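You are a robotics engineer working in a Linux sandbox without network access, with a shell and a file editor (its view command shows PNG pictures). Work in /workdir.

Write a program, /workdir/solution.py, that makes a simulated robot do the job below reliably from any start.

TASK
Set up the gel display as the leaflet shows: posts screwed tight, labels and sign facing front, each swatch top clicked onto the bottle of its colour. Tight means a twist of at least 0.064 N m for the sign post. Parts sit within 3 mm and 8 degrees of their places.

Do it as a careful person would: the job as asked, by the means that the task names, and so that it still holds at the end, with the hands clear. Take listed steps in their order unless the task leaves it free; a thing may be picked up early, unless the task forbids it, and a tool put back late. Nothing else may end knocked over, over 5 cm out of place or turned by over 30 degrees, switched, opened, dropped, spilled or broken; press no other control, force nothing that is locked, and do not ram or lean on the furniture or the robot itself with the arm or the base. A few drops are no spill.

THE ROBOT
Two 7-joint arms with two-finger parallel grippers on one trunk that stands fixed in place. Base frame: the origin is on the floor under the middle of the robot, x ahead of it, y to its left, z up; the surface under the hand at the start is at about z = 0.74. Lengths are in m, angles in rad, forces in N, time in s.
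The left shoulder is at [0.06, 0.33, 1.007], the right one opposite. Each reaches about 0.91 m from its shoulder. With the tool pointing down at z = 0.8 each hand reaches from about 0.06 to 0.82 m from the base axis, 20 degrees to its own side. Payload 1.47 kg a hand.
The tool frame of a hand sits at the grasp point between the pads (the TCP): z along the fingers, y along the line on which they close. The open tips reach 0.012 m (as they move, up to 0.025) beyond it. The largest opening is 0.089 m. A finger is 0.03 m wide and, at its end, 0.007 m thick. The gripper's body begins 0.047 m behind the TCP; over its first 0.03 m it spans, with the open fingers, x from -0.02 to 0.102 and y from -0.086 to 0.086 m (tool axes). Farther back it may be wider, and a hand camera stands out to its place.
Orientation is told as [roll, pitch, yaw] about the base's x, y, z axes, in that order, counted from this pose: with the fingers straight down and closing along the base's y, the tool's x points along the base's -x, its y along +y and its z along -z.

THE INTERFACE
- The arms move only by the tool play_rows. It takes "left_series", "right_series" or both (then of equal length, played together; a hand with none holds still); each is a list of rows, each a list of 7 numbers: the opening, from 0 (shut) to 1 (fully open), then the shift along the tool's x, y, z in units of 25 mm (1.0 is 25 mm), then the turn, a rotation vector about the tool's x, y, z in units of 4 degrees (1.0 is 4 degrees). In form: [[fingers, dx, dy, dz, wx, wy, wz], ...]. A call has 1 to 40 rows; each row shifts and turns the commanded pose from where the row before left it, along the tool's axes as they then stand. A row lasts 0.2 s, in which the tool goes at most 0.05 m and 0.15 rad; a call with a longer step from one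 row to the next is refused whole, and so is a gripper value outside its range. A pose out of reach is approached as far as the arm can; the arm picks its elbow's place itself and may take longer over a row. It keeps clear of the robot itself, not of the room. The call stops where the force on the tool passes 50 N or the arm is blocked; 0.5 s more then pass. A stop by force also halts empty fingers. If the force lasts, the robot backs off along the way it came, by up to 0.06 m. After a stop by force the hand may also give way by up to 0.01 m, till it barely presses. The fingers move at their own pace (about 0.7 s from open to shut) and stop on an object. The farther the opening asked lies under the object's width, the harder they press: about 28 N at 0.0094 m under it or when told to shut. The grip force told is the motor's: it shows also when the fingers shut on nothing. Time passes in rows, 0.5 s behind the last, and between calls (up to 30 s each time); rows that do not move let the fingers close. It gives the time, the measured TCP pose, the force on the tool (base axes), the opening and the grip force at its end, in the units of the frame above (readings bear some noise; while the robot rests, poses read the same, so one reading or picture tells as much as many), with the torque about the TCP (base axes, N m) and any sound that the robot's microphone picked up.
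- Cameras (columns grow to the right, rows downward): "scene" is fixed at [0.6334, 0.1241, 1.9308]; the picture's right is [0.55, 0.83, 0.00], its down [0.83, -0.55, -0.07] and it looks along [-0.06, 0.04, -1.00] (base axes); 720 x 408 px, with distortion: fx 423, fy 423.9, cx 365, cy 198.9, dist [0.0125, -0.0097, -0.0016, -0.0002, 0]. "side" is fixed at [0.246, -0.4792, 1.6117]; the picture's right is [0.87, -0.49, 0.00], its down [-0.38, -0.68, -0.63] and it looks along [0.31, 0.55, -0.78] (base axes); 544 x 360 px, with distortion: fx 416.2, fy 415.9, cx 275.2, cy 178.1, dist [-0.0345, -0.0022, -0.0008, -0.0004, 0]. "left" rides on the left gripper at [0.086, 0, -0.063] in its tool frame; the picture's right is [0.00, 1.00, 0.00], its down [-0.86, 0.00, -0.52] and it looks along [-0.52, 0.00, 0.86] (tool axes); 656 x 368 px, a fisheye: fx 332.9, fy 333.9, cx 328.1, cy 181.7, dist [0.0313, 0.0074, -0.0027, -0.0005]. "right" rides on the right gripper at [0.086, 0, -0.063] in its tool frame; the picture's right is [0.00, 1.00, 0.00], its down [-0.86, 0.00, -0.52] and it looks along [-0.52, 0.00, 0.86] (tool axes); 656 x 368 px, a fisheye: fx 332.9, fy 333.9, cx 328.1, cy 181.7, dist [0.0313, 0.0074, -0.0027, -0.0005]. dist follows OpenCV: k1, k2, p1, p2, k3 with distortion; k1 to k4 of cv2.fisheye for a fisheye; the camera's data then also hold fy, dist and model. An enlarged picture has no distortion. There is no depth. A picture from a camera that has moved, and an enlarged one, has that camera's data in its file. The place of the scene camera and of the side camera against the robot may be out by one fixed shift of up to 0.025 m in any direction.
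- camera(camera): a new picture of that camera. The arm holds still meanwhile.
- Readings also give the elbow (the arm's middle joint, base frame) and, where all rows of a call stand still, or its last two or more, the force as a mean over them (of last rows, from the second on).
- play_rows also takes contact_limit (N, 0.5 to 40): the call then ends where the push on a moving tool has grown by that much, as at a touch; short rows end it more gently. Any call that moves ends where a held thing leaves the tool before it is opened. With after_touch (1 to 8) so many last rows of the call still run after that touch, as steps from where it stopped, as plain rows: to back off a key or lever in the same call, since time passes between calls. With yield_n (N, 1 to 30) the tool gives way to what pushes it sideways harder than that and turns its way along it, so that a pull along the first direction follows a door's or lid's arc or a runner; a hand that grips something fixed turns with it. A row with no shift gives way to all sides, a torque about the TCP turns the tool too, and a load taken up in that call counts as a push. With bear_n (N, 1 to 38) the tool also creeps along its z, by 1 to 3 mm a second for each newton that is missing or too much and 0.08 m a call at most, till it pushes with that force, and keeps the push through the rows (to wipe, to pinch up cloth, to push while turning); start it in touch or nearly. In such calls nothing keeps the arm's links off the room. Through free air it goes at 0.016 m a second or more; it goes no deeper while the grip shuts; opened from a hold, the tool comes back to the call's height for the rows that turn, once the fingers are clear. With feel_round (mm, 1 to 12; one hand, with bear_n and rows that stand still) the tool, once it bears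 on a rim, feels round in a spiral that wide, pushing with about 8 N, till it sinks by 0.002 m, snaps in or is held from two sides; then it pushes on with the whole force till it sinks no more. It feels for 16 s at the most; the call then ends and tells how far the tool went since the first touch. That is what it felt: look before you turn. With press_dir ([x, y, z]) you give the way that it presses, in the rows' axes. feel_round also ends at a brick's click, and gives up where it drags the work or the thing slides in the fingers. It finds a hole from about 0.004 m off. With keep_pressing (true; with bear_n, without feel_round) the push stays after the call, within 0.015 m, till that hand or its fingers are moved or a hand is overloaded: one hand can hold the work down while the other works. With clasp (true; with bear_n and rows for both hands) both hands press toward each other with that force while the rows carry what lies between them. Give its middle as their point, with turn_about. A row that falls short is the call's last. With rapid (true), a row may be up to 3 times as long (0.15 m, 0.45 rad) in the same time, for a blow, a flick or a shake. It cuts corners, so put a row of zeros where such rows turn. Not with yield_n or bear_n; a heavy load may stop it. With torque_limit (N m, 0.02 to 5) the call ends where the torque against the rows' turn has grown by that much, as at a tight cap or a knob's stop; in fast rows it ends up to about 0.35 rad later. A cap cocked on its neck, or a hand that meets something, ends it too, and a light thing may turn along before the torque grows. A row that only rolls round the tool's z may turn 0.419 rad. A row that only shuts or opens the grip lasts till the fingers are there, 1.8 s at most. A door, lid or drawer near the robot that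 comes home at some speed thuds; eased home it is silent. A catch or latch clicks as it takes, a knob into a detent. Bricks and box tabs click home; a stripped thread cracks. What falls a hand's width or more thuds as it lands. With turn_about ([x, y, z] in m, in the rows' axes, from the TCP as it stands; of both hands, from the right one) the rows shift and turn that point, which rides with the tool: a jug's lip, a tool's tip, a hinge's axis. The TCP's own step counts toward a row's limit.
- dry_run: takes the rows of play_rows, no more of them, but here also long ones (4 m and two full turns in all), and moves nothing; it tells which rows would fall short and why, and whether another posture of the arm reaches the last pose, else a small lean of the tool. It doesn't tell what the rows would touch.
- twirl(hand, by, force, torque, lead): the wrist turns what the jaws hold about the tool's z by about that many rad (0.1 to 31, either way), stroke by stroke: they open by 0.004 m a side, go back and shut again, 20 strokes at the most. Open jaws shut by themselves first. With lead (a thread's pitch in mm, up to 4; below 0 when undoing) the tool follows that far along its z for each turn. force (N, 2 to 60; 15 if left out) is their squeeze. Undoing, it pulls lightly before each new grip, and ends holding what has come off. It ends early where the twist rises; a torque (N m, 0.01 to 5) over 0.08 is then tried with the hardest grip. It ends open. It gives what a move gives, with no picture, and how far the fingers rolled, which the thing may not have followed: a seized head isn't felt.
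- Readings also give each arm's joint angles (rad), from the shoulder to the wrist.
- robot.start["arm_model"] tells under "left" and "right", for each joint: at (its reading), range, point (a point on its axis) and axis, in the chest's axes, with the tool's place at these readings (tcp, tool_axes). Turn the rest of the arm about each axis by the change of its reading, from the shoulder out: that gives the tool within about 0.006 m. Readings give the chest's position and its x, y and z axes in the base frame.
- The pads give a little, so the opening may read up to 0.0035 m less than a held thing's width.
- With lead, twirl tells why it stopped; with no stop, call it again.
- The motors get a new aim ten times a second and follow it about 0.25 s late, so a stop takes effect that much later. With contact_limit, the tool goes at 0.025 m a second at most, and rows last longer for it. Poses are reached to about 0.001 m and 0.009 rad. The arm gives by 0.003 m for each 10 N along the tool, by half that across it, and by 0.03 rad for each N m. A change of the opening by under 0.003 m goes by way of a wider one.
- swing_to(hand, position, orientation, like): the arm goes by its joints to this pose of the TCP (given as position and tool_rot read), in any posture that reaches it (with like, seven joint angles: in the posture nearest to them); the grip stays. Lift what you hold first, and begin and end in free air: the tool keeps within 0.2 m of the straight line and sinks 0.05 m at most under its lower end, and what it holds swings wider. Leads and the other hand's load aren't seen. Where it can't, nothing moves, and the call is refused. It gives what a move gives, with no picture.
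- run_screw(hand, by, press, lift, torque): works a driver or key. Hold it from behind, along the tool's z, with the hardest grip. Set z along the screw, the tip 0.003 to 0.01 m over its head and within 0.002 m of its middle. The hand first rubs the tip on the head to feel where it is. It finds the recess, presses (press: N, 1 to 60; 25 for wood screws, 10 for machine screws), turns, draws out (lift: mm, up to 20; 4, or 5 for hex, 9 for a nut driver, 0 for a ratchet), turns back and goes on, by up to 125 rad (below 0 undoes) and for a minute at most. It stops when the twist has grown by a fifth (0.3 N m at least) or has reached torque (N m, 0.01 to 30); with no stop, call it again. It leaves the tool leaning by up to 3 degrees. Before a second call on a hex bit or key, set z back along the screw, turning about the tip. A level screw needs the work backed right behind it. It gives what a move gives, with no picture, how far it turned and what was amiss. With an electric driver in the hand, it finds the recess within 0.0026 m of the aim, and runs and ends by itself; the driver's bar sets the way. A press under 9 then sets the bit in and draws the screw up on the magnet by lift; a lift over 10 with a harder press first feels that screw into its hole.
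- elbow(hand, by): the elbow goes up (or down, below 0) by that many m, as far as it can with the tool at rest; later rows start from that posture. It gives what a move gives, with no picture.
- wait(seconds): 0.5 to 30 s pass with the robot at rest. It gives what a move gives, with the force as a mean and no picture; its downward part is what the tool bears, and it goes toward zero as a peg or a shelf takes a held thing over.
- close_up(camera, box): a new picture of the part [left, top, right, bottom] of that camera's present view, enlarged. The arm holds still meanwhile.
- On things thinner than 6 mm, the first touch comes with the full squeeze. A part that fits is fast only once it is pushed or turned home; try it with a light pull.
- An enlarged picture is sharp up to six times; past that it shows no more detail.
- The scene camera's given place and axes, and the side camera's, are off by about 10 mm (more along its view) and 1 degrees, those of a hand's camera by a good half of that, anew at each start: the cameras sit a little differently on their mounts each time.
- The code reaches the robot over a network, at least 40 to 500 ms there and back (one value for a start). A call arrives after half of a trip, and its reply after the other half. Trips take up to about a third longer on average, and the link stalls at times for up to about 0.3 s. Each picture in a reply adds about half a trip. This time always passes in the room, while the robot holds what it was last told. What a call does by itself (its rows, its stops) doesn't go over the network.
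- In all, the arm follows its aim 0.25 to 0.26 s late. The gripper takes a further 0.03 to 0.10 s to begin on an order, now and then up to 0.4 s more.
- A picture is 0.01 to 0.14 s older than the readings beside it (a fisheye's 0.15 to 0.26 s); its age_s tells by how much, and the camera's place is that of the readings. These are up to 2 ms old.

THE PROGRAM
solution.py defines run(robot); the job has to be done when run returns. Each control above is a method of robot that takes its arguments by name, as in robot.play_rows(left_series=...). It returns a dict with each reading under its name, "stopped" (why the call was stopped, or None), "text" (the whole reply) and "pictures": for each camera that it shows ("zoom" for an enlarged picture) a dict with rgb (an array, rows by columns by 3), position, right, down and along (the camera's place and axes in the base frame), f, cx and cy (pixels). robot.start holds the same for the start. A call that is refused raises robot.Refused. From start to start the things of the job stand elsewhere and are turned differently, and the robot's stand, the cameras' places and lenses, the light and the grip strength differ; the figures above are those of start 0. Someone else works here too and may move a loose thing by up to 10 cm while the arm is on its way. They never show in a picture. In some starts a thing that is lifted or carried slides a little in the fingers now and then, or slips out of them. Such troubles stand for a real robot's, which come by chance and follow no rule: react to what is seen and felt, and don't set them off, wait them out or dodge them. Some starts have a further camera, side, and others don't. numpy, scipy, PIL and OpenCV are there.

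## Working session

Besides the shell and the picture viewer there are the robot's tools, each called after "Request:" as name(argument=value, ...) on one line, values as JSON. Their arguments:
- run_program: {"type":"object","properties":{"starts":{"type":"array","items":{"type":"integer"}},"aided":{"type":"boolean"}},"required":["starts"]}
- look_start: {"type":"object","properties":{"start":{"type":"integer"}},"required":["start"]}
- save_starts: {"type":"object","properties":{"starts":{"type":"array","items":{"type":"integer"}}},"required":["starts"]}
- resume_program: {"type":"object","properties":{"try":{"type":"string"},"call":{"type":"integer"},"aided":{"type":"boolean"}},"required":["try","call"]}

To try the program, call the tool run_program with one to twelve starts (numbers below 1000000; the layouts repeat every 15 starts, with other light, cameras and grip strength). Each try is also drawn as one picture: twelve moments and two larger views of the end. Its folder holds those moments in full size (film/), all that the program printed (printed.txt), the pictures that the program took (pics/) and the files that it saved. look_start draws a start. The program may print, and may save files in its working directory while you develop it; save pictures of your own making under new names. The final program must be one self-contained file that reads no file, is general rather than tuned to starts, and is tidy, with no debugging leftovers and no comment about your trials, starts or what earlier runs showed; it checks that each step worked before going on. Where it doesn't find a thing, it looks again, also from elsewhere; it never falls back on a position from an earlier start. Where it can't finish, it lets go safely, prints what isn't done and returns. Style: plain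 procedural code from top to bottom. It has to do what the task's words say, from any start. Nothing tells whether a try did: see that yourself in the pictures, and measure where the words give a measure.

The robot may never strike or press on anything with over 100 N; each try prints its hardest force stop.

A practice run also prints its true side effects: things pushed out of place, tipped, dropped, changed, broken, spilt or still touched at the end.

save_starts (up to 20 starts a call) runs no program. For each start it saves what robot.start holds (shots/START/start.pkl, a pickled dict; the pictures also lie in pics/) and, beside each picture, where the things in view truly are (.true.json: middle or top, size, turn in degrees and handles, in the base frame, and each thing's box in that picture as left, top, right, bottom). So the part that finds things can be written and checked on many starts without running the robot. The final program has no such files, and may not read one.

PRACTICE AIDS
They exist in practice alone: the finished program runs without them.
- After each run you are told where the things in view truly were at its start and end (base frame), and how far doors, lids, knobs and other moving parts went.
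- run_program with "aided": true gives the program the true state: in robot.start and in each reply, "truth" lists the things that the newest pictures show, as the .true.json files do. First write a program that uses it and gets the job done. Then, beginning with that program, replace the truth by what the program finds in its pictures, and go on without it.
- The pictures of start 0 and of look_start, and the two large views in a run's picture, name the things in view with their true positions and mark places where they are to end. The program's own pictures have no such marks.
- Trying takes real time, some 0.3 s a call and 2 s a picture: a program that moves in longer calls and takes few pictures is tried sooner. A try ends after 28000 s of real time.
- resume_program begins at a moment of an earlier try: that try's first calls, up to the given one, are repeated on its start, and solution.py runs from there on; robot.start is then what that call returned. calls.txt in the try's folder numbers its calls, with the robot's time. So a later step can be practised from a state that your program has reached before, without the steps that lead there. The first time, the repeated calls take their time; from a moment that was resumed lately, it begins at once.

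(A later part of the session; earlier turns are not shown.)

```bash
cd /workdir && cat s4_find.py
```

```text
# ---------------------------------------------------------------- finding the parts

BACK_ROW = ('red', 'orange', 'yellow', 'green')
FRONT_ROW = ('teal', 'blue', 'purple', 'pink')
POSTS = ('first post', 'second post')
STEPS = (*POSTS, 'riser', *(f'{colour} {kind}' for row in (BACK_ROW, FRONT_ROW) for kind in ('bottle', 'top')
                            for colour in row), 'sign')
THINGS = ('leaflet', 'plinth', 'riser', 'holder', 'sign', *POSTS,
          *(f'{colour} {kind}' for kind in ('bottle', 'top') for colour in BACK_ROW + FRONT_ROW))
TABLE_MIDDLE = np.array([0.66, 0.08, TABLE_Z])
LOOKOUTS = ((0.42, 0.12), (0.42, 0.45), (0.75, 0.45), (0.72, 0.12), (0.75, -0.25), (0.42, -0.25))

# The share of its edges that a part shows at the least where it is truly found.
SURE = {'plinth': 0.65, 'riser': 0.72, 'sign': 0.7, 'post': 0.65, 'bottle': 0.6, 'top': 0.65}

SCENE = {'error': np.eye(4), 'tied': False}    # what takes the scene camera's given pose to its true one
FITTED = []                                    # the parts that are in their places
TIGHT = []                                     # the posts that are screwed tight
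RULED_OUT = []                                 # names and places of sightings that a nearer look didn't bear out


def colour_of(name):
    paint = SHAPES[kind_of(name)]['solids'][0]['paint']
    return name.split()[0] if kind_of(name) in ('bottle', 'top') else paint


def table_grey(view):
    """The colour of the table in a picture that shows much of it."""
    rgb = chart([view], TABLE_MIDDLE, 0.4, 0.01)
    rgb = rgb[0]['rgb'][rgb[1]]
    return np.median(rgb[np.ptp(rgb, axis=1) < 0.2 * rgb.max(1)], 0)


def support(position, but):
    """The height of what lies under a place."""
    heights = [TABLE_Z]
    for name in {'holder', 'plinth', 'riser'}.intersection(PARTS) - {but}:
        body = solids_of(name)[0]
        top = body['corners'][:, 2].max()
        if (body['planes'] @ (*position[:2], top - 2 * MM, 1)).max() < 0:
            heights.append(top)
    return max(heights)


def postures(name, position, lying=False):
    """The poses in which a thing may stand at a place, or a small part may lie there."""
    kind = kind_of(name)
    z = TABLE_Z if kind in ('leaflet', 'holder', 'plinth') else support(position, name)
    if lying:
        leans, sides, step = {'bottle': ([90], 4, 15), 'top': ([92, 113], 4, 20), 'post': ([90], 1, 4)}[kind]
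        laid = [resting(kind, pose(turn=(lean, 0, 0)) @ spun(side * np.pi / 2))
                for lean in np.radians(leans) for side in range(sides)]
        poses = [standing(0, 0, np.radians(yaw), z) @ T for T in laid for yaw in range(0, 360, step)]
    else:
        yaws = {'leaflet': range(-111, -68, 3), 'bottle': range(-135, -45, 15), 'top': (0, 90), 'post': (0,),
                'sign': range(0, 360, 4)}.get(kind, range(0, 180, 4))
        poses = [standing(0, 0, np.radians(yaw), z) for yaw in yaws]
    return [shifted(T, (position - middle_of(kind, T)) * (1, 1, 0)) for T in poses]


def lookalikes(name):
    """The solids of the known things that could be taken for this one, or hide it."""
    alike = [other for other in PARTS if other != name and
             (other in ('leaflet', 'sign') or colour_of(other) == colour_of(name))]
    return [body for other in alike for body in solids_of(other)]


def sightings(views, name):
    """The places on the table that show most of a thing's paint."""
    cell, radius = 3 * MM, SHAPES[kind_of(name)]['solids'][0]['radius']
    flat, known = chart(views, TABLE_MIDDLE + 0.02 * UP, 0.66, cell)
    table = np.uint8(known & painted(flat['rgb'] / flat['grey'], 'grey'))
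    _, regions, sizes, _ = cv2.connectedComponentsWithStats(cv2.morphologyEx(table, cv2.MORPH_OPEN, np.ones((7, 7))))
    table = np.pad(np.uint8(regions == np.argmax(np.r_[0, sizes[1:, cv2.CC_STAT_AREA]])), 40)
    table = cv2.morphologyEx(table, cv2.MORPH_CLOSE, np.ones((61, 61)))[40:-40, 40:-40]
    amount = np.uint8(known & slender(painted(flat['rgb'] / flat['grey'], colour_of(name)), kind_of(name), cell))
    for screen in lookalikes(name) + flat['screens']:
        fill(amount, flat, screen['corners'], 0)
    _, patches, sizes, _ = cv2.connectedComponentsWithStats(amount)
    amount[sizes[patches, cv2.CC_STAT_AREA] * cell ** 2 > (4 * radius) ** 2] = 0
    amount = cv2.GaussianBlur(np.float32(amount & table), (0, 0), min(radius / 2.5, 0.04) / cell)
    v, u = np.indices(amount.shape) - len(amount) // 2
    places = TABLE_MIDDLE + np.stack([u, -v, 0 * u], -1) * cell
    amount[(places[..., 0] < 0.2) | (places[..., 0] > 1.1) | (places[..., 1] < -0.52) | (places[..., 1] > 0.66)] = 0
    found = []
    while len(found) < 5 and amount.max() > 0.01:
        found.append(places[np.unravel_index(amount.argmax(), amount.shape)])
        amount[norm(places - found[-1]) < max(radius, 0.03)] = 0
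    return found


def outline_at(views, name, place, reach, lying=False):
    """How a thing best fits its paints near a place: its pose, the area that this explains, and its share."""
    kind, screens = kind_of(name), lookalikes(name)
    if lying:
        screens += [body for other in PARTS if other != name and kind_of(other) in SMALL for body in solids_of(other)]
    for within in (reach, 0.025):
        T, area, share = match(views, kind, colour_of(name), postures(name, place, lying), within, screens)
        place = middle_of(kind, T)
    return T, area, share


def search(views, name):
    """Looks for a thing all over the table. Gives its pose, or None."""
    kind, places = kind_of(name), sightings(views, name)
    reach = max(0.6 * SHAPES[kind]['solids'][0]['radius'], 0.03)
    found = [outline_at(views, name, place, reach) for place in places]
    if kind not in SMALL:
        for k, (T, area, _) in enumerate(found):
            T, share = max((refine(kind, views, turned, 0.01, 0.05, 0.015, surroundings(name))
                            for turned in ((T, T @ HALF_TURN) if kind == 'plinth' else (T,))), key=lambda fit: fit[1])
            found[k] = T, area * share ** 3, share
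    elif not any(share > 0.3 for _, _, share in found):
        found += [outline_at(views, name, place, reach, True) for place in places]
    ruled_out = [place for other, place in RULED_OUT if other == name]
    found = [(area, T) for T, area, share in found if share > (0.1 if kind in SMALL else 0.5)
             and all(norm(place - T[:3, 3]) > 0.01 for place in ruled_out)]
    return max(found, key=lambda fit: fit[0])[1] if found else None


def overview(robot):
    """The scene camera's picture of the table, with both hands out of the way."""
    for hand in HANDS:
        rest(robot, hand)
    size = np.array(robot.start['pictures']['scene']['rgb'].shape[1::-1])
    tiles = [close_up(robot, 'scene', np.r_[size * corner, size * corner + size * 0.53])
             for corner in itertools.product((0, 0.47), repeat=2)]
    view = chart([dict(tile, pose=tile['given']) for tile in tiles], TABLE_MIDDLE, 0.72, 1.3 * MM)[0]
    view.update(given=view['pose'], pose=SCENE['error'] @ view['pose'])
    view['grey'] = table_grey(view)
    return view


def find_all(view, names):
    for name in names:
        PARTS.pop(name, None)
    for name in names:
        T = search([view], name)
        if T is not None:
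            PARTS[name] = T


def tie_scene(view, seen_at):
    """Corrects the scene camera's place, so that the plinth which it saw lies where the hands found it."""
    middle = pose(PARTS['plinth'][:3, 3])
    seen_at = min((seen_at, seen_at @ HALF_TURN), key=lambda T: apart(T, PARTS['plinth'])[1])
    rough = PARTS['plinth'] @ inv(seen_at) @ view['pose'] @ inv(view['given'])

    def error(p):
        return middle @ pose(p[:3], p[3:]) @ inv(middle) @ rough

    p, _ = align(SHAPES['plinth'], [view], lambda p, _: inv(error(p) @ view['given']) @ PARTS['plinth'],
                 (0.01, 0.01, 0.02, 0.005, 0.005, 0.01), 0.008, surroundings('plinth'))
    SCENE['error'] = error(p)
    view['pose'] = SCENE['error'] @ view['given']


def relocate(name, T):
    """Notes a thing's new pose; what is fitted to the plinth goes with it."""
    if name == 'plinth':
        for fitted in FITTED:
            PARTS[fitted] = T @ inv(PARTS['plinth']) @ PARTS[fitted]
    PARTS[name] = T


def nearer_hand(robot, position):
    """Chooses the hand for a place, and takes the other out of its way."""
    hand = HANDS[int(position[1] < 0)]
    rest(robot, other_hand(hand))
    return hand


def look_at(robot, hand, name, distance, slant, border=0.01, **wishes):
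    travel(robot, hand, viewpoint(hand, box_of(name), distance, slant, but=[name], **wishes))
    return look(robot, hand, box_of(name), border)


def calibrate(robot, hand):
    """Finds how the hand's camera sits on its mount, and the plinth's pose, from five sides."""
    rest(robot, other_hand(hand))
    views = [look_at(robot, hand, 'plinth', distance, slant, 0.02, roll=roll) for roll, distance, slant in
             ((-2.2, 0.25, 0.55), (-1.1, 0.32, 0.85), (0, 0.25, 0.3), (1.1, 0.22, 0.85), (2.2, 0.3, 0.55))]

    def fit(T):
        return T, *align(SHAPES['plinth'], views,
                         lambda p, view: inv(view['pose'] @ pose(p[:3], p[3:6])) @ T @ standing(*p[6:], 0),
                         (0.006, 0.006, 0.012, 0.012, 0.012, 0.012, 0.02, 0.02, 0.1), 0.02, surroundings('plinth'))

    T, p, share = max(map(fit, (PARTS['plinth'], PARTS['plinth'] @ HALF_TURN)), key=lambda found: found[2])
    if share < 0.8:
        raise Setback(f'the {hand} camera could not be set on the plinth')
    ARMS[hand]['error'] = ARMS[hand]['error'] @ pose(p[:3], p[3:6])
    ARMS[hand]['grey'] = np.median([table_grey(view) for view in views], 0)
    relocate('plinth', T @ standing(*p[6:], 0))


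def sight_plinth(robot, hand):
    """Measures the plinth anew after it was touched."""
    view = look_at(robot, hand, 'plinth', 0.3, 0.5, 0.02)
    T, share = refine('plinth', [view], PARTS['plinth'], 5 * MM, 0.03, 0.01, surroundings('plinth'))
    if share < SURE['plinth']:
        raise Setback('the plinth has moved')
    relocate('plinth', T)


def seek(robot, names, last_seen):
    """Looks with the hands for what the scene camera didn't find: where it was last, then all over the table."""
    spots = [last_seen[name][:3, 3] for name in names if name in last_seen and name not in PARTS]
    for spot in spots + [np.array((x, y, TABLE_Z)) for x, y in LOOKOUTS]:
        missing = [name for name in names if name not in PARTS]
        if not missing:
            return
        hand = nearer_hand(robot, spot)
        square = oblong(130, 130, 0) + (*spot[:2], TABLE_Z)
        travel(robot, hand, viewpoint(hand, square, 0.4, 0.35, but=PARTS))
        view = look(robot, hand, square, 0.15)
        find_all(dict(view, grey=table_grey(view)), missing)


def get_bearings(robot):
    """Finds all things, and brings the three cameras to agree."""
    scene = overview(robot)
    find_all(scene, ('leaflet', 'plinth'))
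    seek(robot, ['plinth'], {})
    if 'plinth' not in PARTS:
        raise Setback('the plinth was not seen')
    seen_at = PARTS['plinth']
    view = look_at(robot, 'left', 'plinth', 0.36, 0.4, 0.06)
    find_all(dict(view, grey=table_grey(view)), ['plinth'])
    if 'plinth' not in PARTS:
        raise Setback('the plinth was not seen from near by')
    tie_scene(scene, seen_at)
    find_all(scene, THINGS)
    seen_at = PARTS['plinth']
    for hand in HANDS:
        calibrate(robot, hand)
    tie_scene(scene, seen_at)
    find_all(scene, [name for name in THINGS if name != 'plinth'])
    SCENE['tied'] = True
    seek(robot, STEPS, {})


def label_side(views, T, screens):
    """A bottle's pose turned so that its front is the face on which writing shows, or None."""
    patch = np.array([[(x, -15.4, z) for x in np.linspace(-8.5, 8.5, 35)] for z in np.linspace(15, 30, 31)]) * MM
    best = (0.05, None)
    for view, quarter in itertools.product(views, range(4)):
        turned, eye = T @ spun(quarter * np.pi / 2), view['pose'][:3, 3]
        points = apply(turned, patch)
        facing = unit(points.mean((0, 1)) - eye) @ turned[:3, 1]
        if facing > 0.25 and hidden(eye, points.reshape(-1, 3), screens + view['screens']).mean() < 0.2:
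            rgb = sample(cv2.GaussianBlur(view['rgb'], (0, 0), 1), project(view, points)) / view['grey']
            light = rgb.mean(2)
            writing = np.mean(abs(light - cv2.GaussianBlur(light, (0, 0), 3))) / light.mean()
            if writing > best[0] and np.mean(np.ptp(rgb, axis=2) < 0.25 * rgb.max(2)) > 0.7:
                best = (writing, turned)
    return best[1]


def nail_side(views, T, screens):
    """A top's pose turned so that its nail fits the pictures, or None where that is in doubt."""
    fits = [refine('top', views, T @ spun(turn), MM, 0.3, 2 * MM, screens) for turn in np.arange(10) * np.pi / 5]
    best, share = max(fits, key=lambda fit: fit[1])
    rival = max(other for turned, other in fits if apart(turned, best)[1] > 0.3)
    return best if share > rival + 0.06 else None


def lying_side(kind, views, T, screens):
    """A lying part's pose, rolled or turned end for end so that it fits the pictures."""
    sides = {'bottle': 4, 'top': 8}.get(kind)
    turns = [T @ spun(2 * np.pi * k / sides) for k in range(sides)] if sides else [T, HALF_TURN @ T]
    fits = [refine(kind, views, shifted(resting(kind, turned), foot_of(kind, T)), 3 * MM, 0.2, 6 * MM, screens)
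            for turned in turns]
    return max(fits, key=lambda fit: fit[1])[0]


def first_sight(view, name):
    """A part's rough pose in a picture of the place where it was seen, or None where its paint doesn't show."""
    kind, T = kind_of(name), PARTS[name]
    if kind in SMALL:
        fits = [outline_at([view], name, middle_of(kind, T), 0.025, lying) for lying in (False, True)]
    else:
        fits = [match([view], kind, colour_of(name), [T], 0.025, lookalikes(name))]
    T, area, _ = max(fits, key=lambda fit: fit[1])
    return T if area > 0 else None


def levels(T, eye):
    """The poses, on the table and on the holder, that look like this one from an eye."""
    ray = T[:3, 3] + 0.03 * UP - eye
    return [shifted(T, ray * (z - T[2, 3]) / ray[2]) for z in (TABLE_Z, TABLE_Z + 0.01)]


def inspect(robot, hand, name):
    """Measures a loose part from near by, from as many sides as it takes."""
    kind, screens, seen_at = kind_of(name), surroundings(name), PARTS[name][:3, 3]
    distance, slant = {'bottle': (0.17, 0.7), 'top': (0.16, 0.85), 'post': (0.26, 0.9)}.get(kind, (0.27, 0.7))
    front = yaw_of(PARTS[name]) - np.pi / 2 if kind in ('bottle', 'sign') else -2.2 * SIDE[hand]
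    views = []
    for turn in (-0.5, 0.5, 0, 1) if kind == 'sign' else np.arange(4) * np.pi / 2 * SIDE[hand]:
        view = look_at(robot, hand, name, distance, 0.35 if lies(PARTS[name]) else slant,
                       0.01 if views else 0.025, bearing=front + turn)
        T = PARTS[name] if views else first_sight(view, name)
        if T is None:
            break
        spin = 0.2 if lies(T) or kind == 'bottle' else 0 if kind in SMALL else 0.03
        starts = [T]
        if kind in ('post', 'sign') and not lies(T):
            away = unit((T - view['pose'])[:3, 3] * (1, 1, 0))
            starts += levels(T, views[0]['pose'][:3, 3]) if views else [shifted(T, k * away) for k in (-7 * MM, 7 * MM)]
        T, share = max((refine(kind, views + [view], start, 3 * MM, spin, 4 * MM, screens) for start in starts),
                       key=lambda fit: fit[1])
        if share < (0.4 if kind == 'top' else SURE[kind]):
            continue
        views.append(view)
        PARTS[name] = T
        if kind == 'bottle' and not lies(T):
            T = label_side(views, T, screens)
        elif len(views) < 2 and kind != 'riser':
            continue
        elif lies(T):
            T = lying_side(kind, views, T, screens)
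        elif kind == 'top':
            T = nail_side(views, T, screens)
        if T is not None:
            PARTS[name] = refine(kind, views, T, MM, spin, 1.5 * MM, screens)[0]
            return
    if len(views) < 2:
        RULED_OUT.append((name, seen_at))
        raise Setback(f'the {name} is not where it was seen')
    raise Setback(f'the front of the {name} was not made out')


# ---------------------------------------------------------------- checking the display


def base_of(name):
    """The part that carries this one."""
    colour = colour_of(name)
    return f'{colour} bottle' if kind_of(name) == 'top' else 'riser' if colour in BACK_ROW else 'plinth'


def goal_of(name):
    """A part's place on the display, as the leaflet shows it."""
    kind, colour, P = kind_of(name), colour_of(name), PARTS['plinth']
    if kind == 'top':
        x, y, z = apply(PARTS[base_of(name)], (0, 0, 0.062))
        return standing(x, y, yaw_of(P), z)
    if colour in BACK_ROW:
        x, y = apply(PARTS['riser'], (SLOTS_X[BACK_ROW.index(colour)] * MM, 0, 0))[:2]
        return standing(x, y, yaw_of(P), TABLE_Z + 0.056)
    if kind == 'bottle':
        return P @ pose(np.array([SLOTS_X[FRONT_ROW.index(colour)], FRONT_Y, 14]) * MM)
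    if kind == 'post':
        return P @ pose(np.array([*STUDS[POSTS.index(name)], 22 if name in TIGHT else 25]) * MM)
    return P @ pose(np.array((0, BACK_Y, 22) if kind == 'riser' else (0, STUDS[0][1], 172)) * MM)


def goals_of(name):
    """A part's place, in each of the turns that look alike."""
    count = {'post': 8, 'riser': 2}.get(kind_of(name), 1)
    return [goal_of(name) @ spun(2 * np.pi * k / count) for k in range(count)]


def off_goal(name, T):
    """How far a pose is from a part's place: sideways, in height and in angle."""
    off = (T - goal_of(name))[:3, 3]
    turned = lean_of(T) if kind_of(name) == 'post' else min(apart(T, goal)[1] for goal in goals_of(name))
    return norm(off[:2]), off[2], turned


def at_place(name):
    """Whether a part stands at its place, however well."""
    return name in PARTS and norm((PARTS[name] - goal_of(name))[:3, 3]) < 0.011 and not lies(PARTS[name])


def sits_well(name, turn=0.12):
    aside, high, turned = off_goal(name, PARTS[name])
    return aside < 4 * MM and high < 3 * MM and turned < turn


def see_at_place(robot, hand, name, views, least):
    """Looks for a part at its place: in these pictures, then in a new one from the front. Tells whether it is there."""
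    kind = kind_of(name)
    spin = {'post': 0, 'bottle': 0.05, 'top': 0.05}.get(kind, 0.01)
    PARTS[name] = goal_of(name)
    for again in (True, False):
        for height in (0, 5 * MM):
            T, share = refine(kind, views, shifted(goal_of(name), height * UP), 1.5 * MM, spin, 4 * MM,
                              surroundings(name), 1.5 * MM if len(views) > 1 and kind != 'post' else 0)
            if share > least:
                PARTS[name] = T
                return True
        if again:
            views = [look_at(robot, hand, name, 0.22, 0.7, bearing=yaw_of(PARTS['plinth']) - np.pi / 2)]
    del PARTS[name]
    return False


def audit(robot):
    """Looks over the display from the front, and strikes off what doesn't sit well. Gives the parts that stand on it."""
    front = yaw_of(PARTS['plinth']) - np.pi / 2
    hand = nearer_hand(robot, apply(PARTS['plinth'], (0, -0.3, 0)))
    coming = [name for name in STEPS if name not in FITTED][:1]
    box = np.vstack([box_of('plinth'), *(box_of(name, goal_of(name)) for name in FITTED + coming)])
    views = []
    for turn in (-0.5, 0.5):
        travel(robot, hand, viewpoint(hand, box, 0.36, 0.85, front + turn, but=PARTS))
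        views.append(look(robot, hand, box))
    T, share = refine('plinth', views, PARTS['plinth'], 5 * MM, 0.03, 0.01, surroundings('plinth'))
    if share < SURE['plinth']:
        raise Setback('the plinth has moved')
    relocate('plinth', T)
    there = []
    for name in sorted(FITTED + coming, key=STEPS.index):
        last_seen = PARTS.get(name)
        if base_of(name) in ('plinth', *there) and see_at_place(robot, hand, name, views, 0.75):
            there.append(name)
        elif last_seen is not None:
            PARTS[name] = last_seen
    FITTED[:] = [name for name in FITTED if name in there and (name in TIGHT or sits_well(name))]
    TIGHT[:] = [name for name in TIGHT if name in FITTED]
    return there


def survey(robot):
    """Finds anew the plinth, what stands on it and what is still loose."""
    scene, last_seen = overview(robot), dict(PARTS)
    T, share = refine('plinth', [scene], PARTS['plinth'], 0.01, 0.1, 0.03, surroundings('plinth'))
    if share < SURE['plinth']:
        T = search([scene], 'plinth')
    if T is None:
        raise Setback('the plinth was not seen')
    relocate('plinth', T)
    there = audit(robot)
    loose = [name for name in STEPS if name not in there]
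    find_all(scene, loose)
    seek(robot, loose, last_seen)
    if not all(name in PARTS for name in loose):
        RULED_OUT.clear()
        find_all(scene, [name for name in loose if name not in PARTS])
```

```bash
cd /workdir && sed -n 1,330p s5_job.py
```

```text
# ---------------------------------------------------------------- choosing grips

FINGER_TIP = 0.025
FINGER_HALF = 0.0155
WIDTH = {'bottle': 0.018, 'top': 0.024, 'post': 0.014}


def grip(width, spare, low, spin, tilt, skew=0.0, shift=9 * MM, at=(0, 0)):
    """A way to hold a part: the tool's pose in the part's frame, with the openings before and after.

    The pads reach down to the height low. The tool is spun about the part's upright axis, tilted
    about the line on which it closes, and skewed across it; a skewed part comes round to the pads.
    """
    corner = -np.clip(tilt / 0.4, -1, 1) * shift
    pinch = standing(*at, spin, low + (FINGER_HALF - abs(corner)) * np.sin(abs(tilt))) @ pose(turn=(0, np.pi, 0))
    tool = pose(turn=(0, tilt, 0)) @ pose((-corner, 0, -FINGER_TIP))
    middle = pose((0, 0, -0.012))
    return {'pose': pinch @ middle @ pose(turn=(skew, 0, 0)) @ inv(middle) @ tool, 'held': inv(pinch @ tool), 'width': width,
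            'opening': width + spare, 'tilt': abs(tilt), 'cost': abs(tilt) + 1.5 * abs(skew) + 3 * np.sqrt(norm(at))}


@functools.cache
def grips(kind):
    """The ways to hold a part that stands."""
    tilts, halves = np.radians([0, 10, -10, 20, -20, 30, -30, 40, -40, 50, -50]), (0, np.pi)
    if kind == 'sign':
        return [grip(0.014, 0.025 + 0.06 * abs(skew), 0.028, spin, tilt, skew)
                for spin, tilt, skew in itertools.product(halves, tilts[:5], np.radians(np.arange(-40, 41, 5)))]
    if kind == 'riser':
        by_sides = [grip(0.048, 0.018 + 0.05 * abs(skew), 0.012, spin, tilt, skew, 0, (x, 0))
                    for spin, tilt, skew, x in itertools.product(halves, tilts, np.radians([0, 8, -8]),
                                                                 (0, 0.035, -0.035, 0.07, -0.07, 0.105, -0.105))
                    if abs(tilt) > 0.4 or not x]
        by_pockets = [grip(0.031, 0.013, 0.0355, spin + np.pi / 2, side * tilt, 0, FINGER_HALF - 3 * MM, (x, 0))
                      for spin, side, tilt, x in itertools.product(halves, (1, -1), np.radians(np.arange(30, 61, 5)),
                                                                   (0, 0.062, -0.062))]
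        return by_sides + by_pockets
    low = {'bottle': 0.045, 'top': 0.002, 'post': 0.108}[kind]
    centred = [grip(WIDTH[kind], 0.016, low, spin, tilt) for spin, tilt in itertools.product(np.arange(24) * np.pi / 12, tilts)]
    by_edge = [grip(WIDTH[kind], 0.012, low, spin, 0, at=side * np.array((np.cos(spin), np.sin(spin))))
               for spin, side in itertools.product(np.arange(48) * np.pi / 24, (0.0105, -0.0105))]
    return centred + by_edge


def lying_grips(name, slants, rolls=(0,)):
    """Ways to hold a small part that lies, with the tool slanting toward its head and rolled round it (degrees)."""
    kind, T = kind_of(name), PARTS[name]
    height = {'bottle': 0.015, 'top': 0.012, 'post': 0.007}[kind]
    axis = standing(*T[:2, 3], np.arctan2(T[1, 2], T[0, 2]), foot_of(kind, T)[2] + height)
    ways = []
    for slant, roll, turn in itertools.product(np.radians(slants), np.radians(rolls), (0, np.pi)):
        by_body = kind == 'bottle' and slant < 0
        along, width = (0.018, 0.03) if by_body else ({'bottle': 0.0585, 'top': 0.0075, 'post': 0.11}[kind], WIDTH[kind])
        depth = (height - 2.5 * MM - (width / 2 + 0.014) * abs(np.sin(roll))) / np.cos(roll)
        if depth < 4 * MM or by_body and roll:
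            continue
        edge = np.copysign(FINGER_HALF, slant)
        corner = axis @ pose(turn=(roll, 0, 0)) @ pose((along + edge * (2 * np.cos(slant) - 1), 0, -depth))
        tool = corner @ pose(turn=(0, np.pi + slant, 0)) @ pose((edge, 0, -FINGER_TIP)) @ spun(turn)
        ways.append({'pose': inv(T) @ tool, 'held': inv(tool) @ T, 'width': width, 'opening': width + 0.014,
                     'cost': abs(slant - np.radians(slants[0])) + 2 * abs(roll)})
    return ways


def standoff(name, T):
    """The pose, back along the tool, at which the fingers are just clear of a part that they would hold at T."""
    if kind_of(name) not in SMALL:
        return T @ pose((0, 0, -0.05))
    corners = apply(inv(T), box_of(name, np.eye(4)))
    return T @ pose((0, 0, min(corners[:, 2].min() - FINGER_TIP, -0.02) - 0.008))


def room(hand, name, way, T, around):
    """How much room the open hand has round a part at the pose T; below zero where it can't take it there."""
    tool, back = T @ way['pose'], T @ standoff(name, way['pose'])
    if tool[2, 2] > -0.3 or not all(reachable(hand, P) for P in (tool, back, shifted(tool, 0.025 * UP))):
        return -1.0
    least = 0.012
    for P in (tool, shifted(tool, (back - tool)[:3, 3] / 2), back):
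        solids = hand_solids(hand, P, way['opening'])
        least = min(gap(solids, around, least), least if lowest(solids) > TABLE_Z + 2 * MM else -1.0)
        if least < 0:
            break
    return least


def usable(hand, name, ways, T, *but):
    """Those of the grips that fit round a part at the pose T, each with a cost, the cheapest first."""
    around = [body for body in obstacles(hand, name, *but) if norm(body['middle'] - T[:3, 3]) < body['radius'] + 0.5]
    found = []
    for way in ways:
        clear = room(hand, name, way, T, around)
        if clear > 3 * MM:
            roll = abs(roll_of(hand, T @ way['pose']))
            blind = hidden((T @ way['pose'] @ MOUNT)[:3, 3], (box_of(name, T) + T[:3, 3]) / 2 + 0.01 * UP, around, 2 * MM).mean()
            found.append((way['cost'] + 50 * (0.012 - clear) + max(0, roll - 2.2) + 0.02 * roll + 0.3 * blind, way))
    return sorted(found, key=lambda pair: pair[0])


def settled(way):
    """A grip as it is once the part has come round to the pads."""
    return dict(way, pose=inv(way['held']))


def free_places(hand, name, posture, keep_clear=()):
    """Poses on the open table where a part can wait in a posture, those handy for this hand first."""
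    around = surroundings(name) + list(keep_clear)
    spots = sorted(itertools.product(np.arange(0.34, 0.66, 0.03), np.arange(-0.38, 0.48, 0.03)),
                   key=lambda spot: norm(np.subtract(spot, (0.42, 0.28 * SIDE[hand]))))
    for (x, y), yaw in itertools.product(spots, np.arange(12) * np.pi / 6):
        T = standing(x, y, yaw) @ posture
        corners = box_of(name, T)
        if (corners[:, 0].min() > 0.3 and -0.42 < corners[:, 1].min() and corners[:, 1].max() < 0.53
                and gap(placed(SHAPES[kind_of(name)]['solids'], T), around, 0.045) >= 0.045):
            yield T


def way_station(hand, name, ways, posture, onward=(), keep_clear=()):
    """One of these grips and a free place to which it takes a part, where one of the onward grips fits; or None."""
    for T in itertools.islice(free_places(hand, name, posture, keep_clear), 240 if ways else 0):
        if not onward or all(usable(hand, name, onward, swivelled(T, angle)) for angle in (-0.2, 0.2)):
            for way in ways[:12]:
                if usable(hand, name, [settled(way)], T):
                    return way, T, False


def plan_lying(hand, name, keep_clear):
    """A grip and a free place to stand a lying part up, or else to lay it where that can be done."""
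    kind, T = kind_of(name), PARTS[name]
    slanted = lying_grips(name, (45, 35, 55))
    others = lying_grips(name, (0, 15, -15, 30, -30, 45, -45), (0, 10, -10, 20, -20))
    upturned = resting(kind, pose(turn=unit(np.cross(T[:3, 2], UP)) * np.pi / 2) @ T)
    if kind == 'top':    # it is let go leaning, a little over the table, and rights itself
        upturned = shifted(upturned, 6 * MM * UP)
    for ways, posture, onward in ((slanted, upturned, ()), (others, resting(kind, T), slanted)):
        found = way_station(hand, name, [way for _, way in usable(hand, name, ways, T)], posture, onward, keep_clear)
        if found:
            return found


def plan(hand, name, goals, keep_clear=()):
    """A grip that takes a part to one of its goals or, failing that, to a place from which another grip does.

    Gives the grip, the pose to which it takes the part, and whether that is a goal; or None.
    """
    kind = kind_of(name)
    if lies(PARTS[name]):
        return plan_lying(hand, name, keep_clear)
    steepest = {'post': 0.8, 'sign': 0.4}.get(kind, 0.2)
    here = usable(hand, name, grips(kind), PARTS[name])
    direct = [(cost + more, way, goal) for cost, way in [pair for pair in here if pair[1]['tilt'] < steepest][:40]
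              for goal in goals for more, _ in usable(hand, name, [settled(way)], goal)]
    if direct:
        return *min(direct, key=lambda option: option[0])[1:], True
    upright = [way for way in grips(kind) if way['cost'] == 0]
    onward = [way for goal in goals[:2] for _, way in usable(hand, name, upright, goal)[:8]]
    if onward or not goals:
        return way_station(hand, name, [way for _, way in here], np.eye(4), onward, keep_clear)


def choose(robot, hand, name, goals, keep_clear=()):
    """Plans with this hand or else with the other. Gives the hand and its plan, or None."""
    for hand in (hand, other_hand(hand)):
        rest(robot, other_hand(hand))
        found = plan(hand, name, goals, keep_clear)
        if found:
            return hand, *found


def grip_in_place(robot, name):
    """A hand and an upright grip for a part that stands at its place."""
    upright = [way for way in grips(kind_of(name)) if way['cost'] < 0.2]
    for hand in sorted(HANDS, key=lambda hand: apart(ARMS[hand]['pose'], PARTS[name])[0]):
        rest(robot, other_hand(hand))
        ways = usable(hand, name, [way for way in upright if kind_of(name) != 'post' or not way['tilt']], PARTS[name])
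        if ways:
            return hand, ways[0][1]
    raise Setback(f'no grip was found for the {name} at its place')


# ---------------------------------------------------------------- picking and placing

HELD = 0.63    # the share of its edges that a part shows at the least where it truly lies in the hand


def close_on(robot, hand, name, way):
    """Comes up to a part, looks once more, and shuts the fingers on it."""
    kind, arm = kind_of(name), ARMS[hand]
    back = standoff(name, way['pose'])
    open_to(robot, hand, way['opening'])
    travel(robot, hand, PARTS[name] @ back)
    view = look(robot, hand, near(box_of(name), arm['pose'][:3, 3]))
    spin = 0.2 if lies(PARTS[name]) else {'post': 0, 'bottle': 0, 'top': 0.05}.get(kind, 0.01)
    T, share = refine(kind, [view], PARTS[name], 1.5 * MM, spin, 3 * MM, surroundings(name))
    if share < SURE[kind] or apart(T, PARTS[name])[0] > 5 * MM:
        raise Setback(f'the {name} has moved')
    if kind == 'top' and not lies(T):    # this look and the earlier ones tell its turn equally well
        T = swivelled(T, wrap(yaw_of(PARTS[name]) - yaw_of(T)) / 2)
    relocate(name, T)
    rows = rows_between(arm['pose'], T @ back, 0.005) + rows_between(T @ back, T @ way['pose'], 0.005)
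    stopped = play(robot, hand, rows + still(2), contact_limit=5)['stopped']
    if stopped or apart(arm['pose'], T @ way['pose'])[0] > 5 * MM:
        line(robot, hand, T @ back)
        raise Setback(f'the {hand} hand met something at the {name}')
    open_to(robot, hand, 0)


def near(points, centre, reach=0.09):
    """The points, each drawn in to within reach of the centre."""
    return centre + (points - centre) * np.minimum(1, reach / norm((points - centre)[:, :2]))[:, None] ** (1, 1, 0)


def take_hold(robot, hand, name, way):
    arm = ARMS[hand]
    close_on(robot, hand, name, way)
    short = (inv(arm['pose']) @ PARTS.pop(name) @ way['pose'])[:3, 3]
    arm['load'] = {'name': name, 'pose': shifted(way['held'], short * (1, 0, 1)), 'way': settled(way)}


def pick_up(robot, hand, name, way):
    take_hold(robot, hand, name, way)
    line(robot, hand, shifted(ARMS[hand]['pose'], 0.025 * UP), 0.005)
    open_to(robot, hand, 0)
    check_hold(hand)
    if kind_of(name) not in SMALL:
        measure_load(robot, hand, [hand])


def check_hold(hand):
    arm = ARMS[hand]
    if abs(arm['width'] - arm['load']['way']['width']) > 5 * MM:
        raise Setback(f"the {arm['load']['name']} is not rightly in the {hand} hand")


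def carried(hand):
    """The pose of what a hand holds."""
    return ARMS[hand]['pose'] @ ARMS[hand]['load']['pose']


def tool_for(hand, T):
    """The tool's pose that brings what it holds to the pose T."""
    return T @ inv(ARMS[hand]['load']['pose'])


def fit_load(robot, hand, eyes, border=0.01):
    """Finds how a part lies in the hand, by these hands' cameras. Gives that pose, its share of edges and the pictures."""
    arm, load = ARMS[hand], ARMS[hand]['load']
    kind, box = kind_of(load['name']), box_of(load['name'], carried(hand))
    views = [look(robot, eye, near(box, arm['pose'][:3, 3]) if eye == hand else box, border) for eye in eyes]
    pads, down = pose((0, 0, 0.015)), unit(-UP @ arm['pose'][:3, :3] * (1, 0, 1))
    spins = (0, 0.25, -0.25) if kind in ('bottle', 'top') else (0,)
    spread = (3 * MM, 0.3 * MM, 2 * MM if len(eyes) > 1 or kind == 'riser' else 1e-6, 0.004, 0.03, 0.08 if spins[1:] else 1e-6)
    best = (None, 0.0)
    for swung, slid, turned in itertools.product((0, 0.12, -0.12, 0.25, -0.25), np.arange(0, SLIDE[kind] + 0.005, 0.008), spins):
        def held(p):
            shift = (slid + p[0]) * down + (0, p[1], 0) + p[2] * np.cross((0, 1, 0), down)
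            return pads @ pose(shift, (p[3], swung + p[4], 0)) @ inv(pads) @ load['pose'] @ spun(turned + p[5])

        p, share = align(SHAPES[kind], views, lambda p, view: inv(view['pose']) @ arm['pose'] @ held(p),
                         spread, 6 * MM, surroundings())
        if best[0] is None or share > best[1] + 0.05:
            best = held(p), share
        if share > 0.83:
            break
    return *best, views


def measure_load(robot, hand, eyes, border=0.01):
    """Checks that the part is still held, and notes where it has slid to. Gives the pictures."""
    load = ARMS[hand]['load']
    check_hold(hand)
    held, share, views = fit_load(robot, hand, eyes, border)
    if share < HELD:
        raise Setback(f"the {load['name']} has slid in the {hand} hand")
    shift, turn = apart(held, load['pose'])
    if len(eyes) > 1 or shift > 2.2 * MM or turn > 0.07:
        load['pose'] = held
    return views


def lower(robot, hand, goal, force=3.0):
    """Brings the load over its goal and down till it touches."""
    above = shifted(goal, UP * (carried(hand) - goal)[2, 3])
    line(robot, hand, tool_for(hand, above))
    rows = rows_between(ARMS[hand]['pose'], tool_for(hand, shifted(goal, -4 * MM * UP)), 2 * MM)
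    return play(robot, hand, rows + still(1), contact_limit=force)


def press(robot, hand, force, **options):
    """Pushes the load straight down."""
    way = (-UP @ ARMS[hand]['pose'][:3, :3]).tolist()
    return play(robot, hand, still(6), bear_n=force, press_dir=way, **options)


def raise_load(robot, hand, by):
    """Lifts the load gently. Tells whether it came free."""
    rows = rows_between(ARMS[hand]['pose'], shifted(ARMS[hand]['pose'], by * UP), 3 * MM)
    return not play(robot, hand, rows + still(2), contact_limit=6)['stopped']


def let_go(robot, hand):
    """Opens the fingers and draws them back."""
    arm, load = ARMS[hand], ARMS[hand]['load']
    PARTS[load['name']] = carried(hand)
    arm['load'] = None
    open_to(robot, hand, load['way']['opening'])
    line(robot, hand, PARTS[load['name']] @ standoff(load['name'], inv(load['pose'])), 0.008)


def set_down(robot, hand, T, margin=0.005):
    """Puts the load on the table, feeling its way down."""
    load = ARMS[hand]['load']
    travel(robot, hand, tool_for(hand, shifted(T, (SLIDE[kind_of(load['name'])] + margin) * UP)))
    held, share, _ = fit_load(robot, hand, [hand])
    if share > HELD:
        load['pose'] = held if apart(held, load['pose'])[0] > 2.2 * MM else load['pose']
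    lower(robot, hand, T, 2.0)
    open_to(robot, hand, ARMS[hand]['width'] + 4 * MM)
    let_go(robot, hand)
    if not lies(T):
        PARTS[load['name']] = standing(*PARTS[load['name']][:2, 3], yaw_of(T))


def move_aside(robot, name, keep_clear):
    hand = nearer_hand(robot, PARTS[name][:3, 3])
    inspect(robot, hand, name)
    found = choose(robot, hand, name, [], keep_clear)
    if not found:
```

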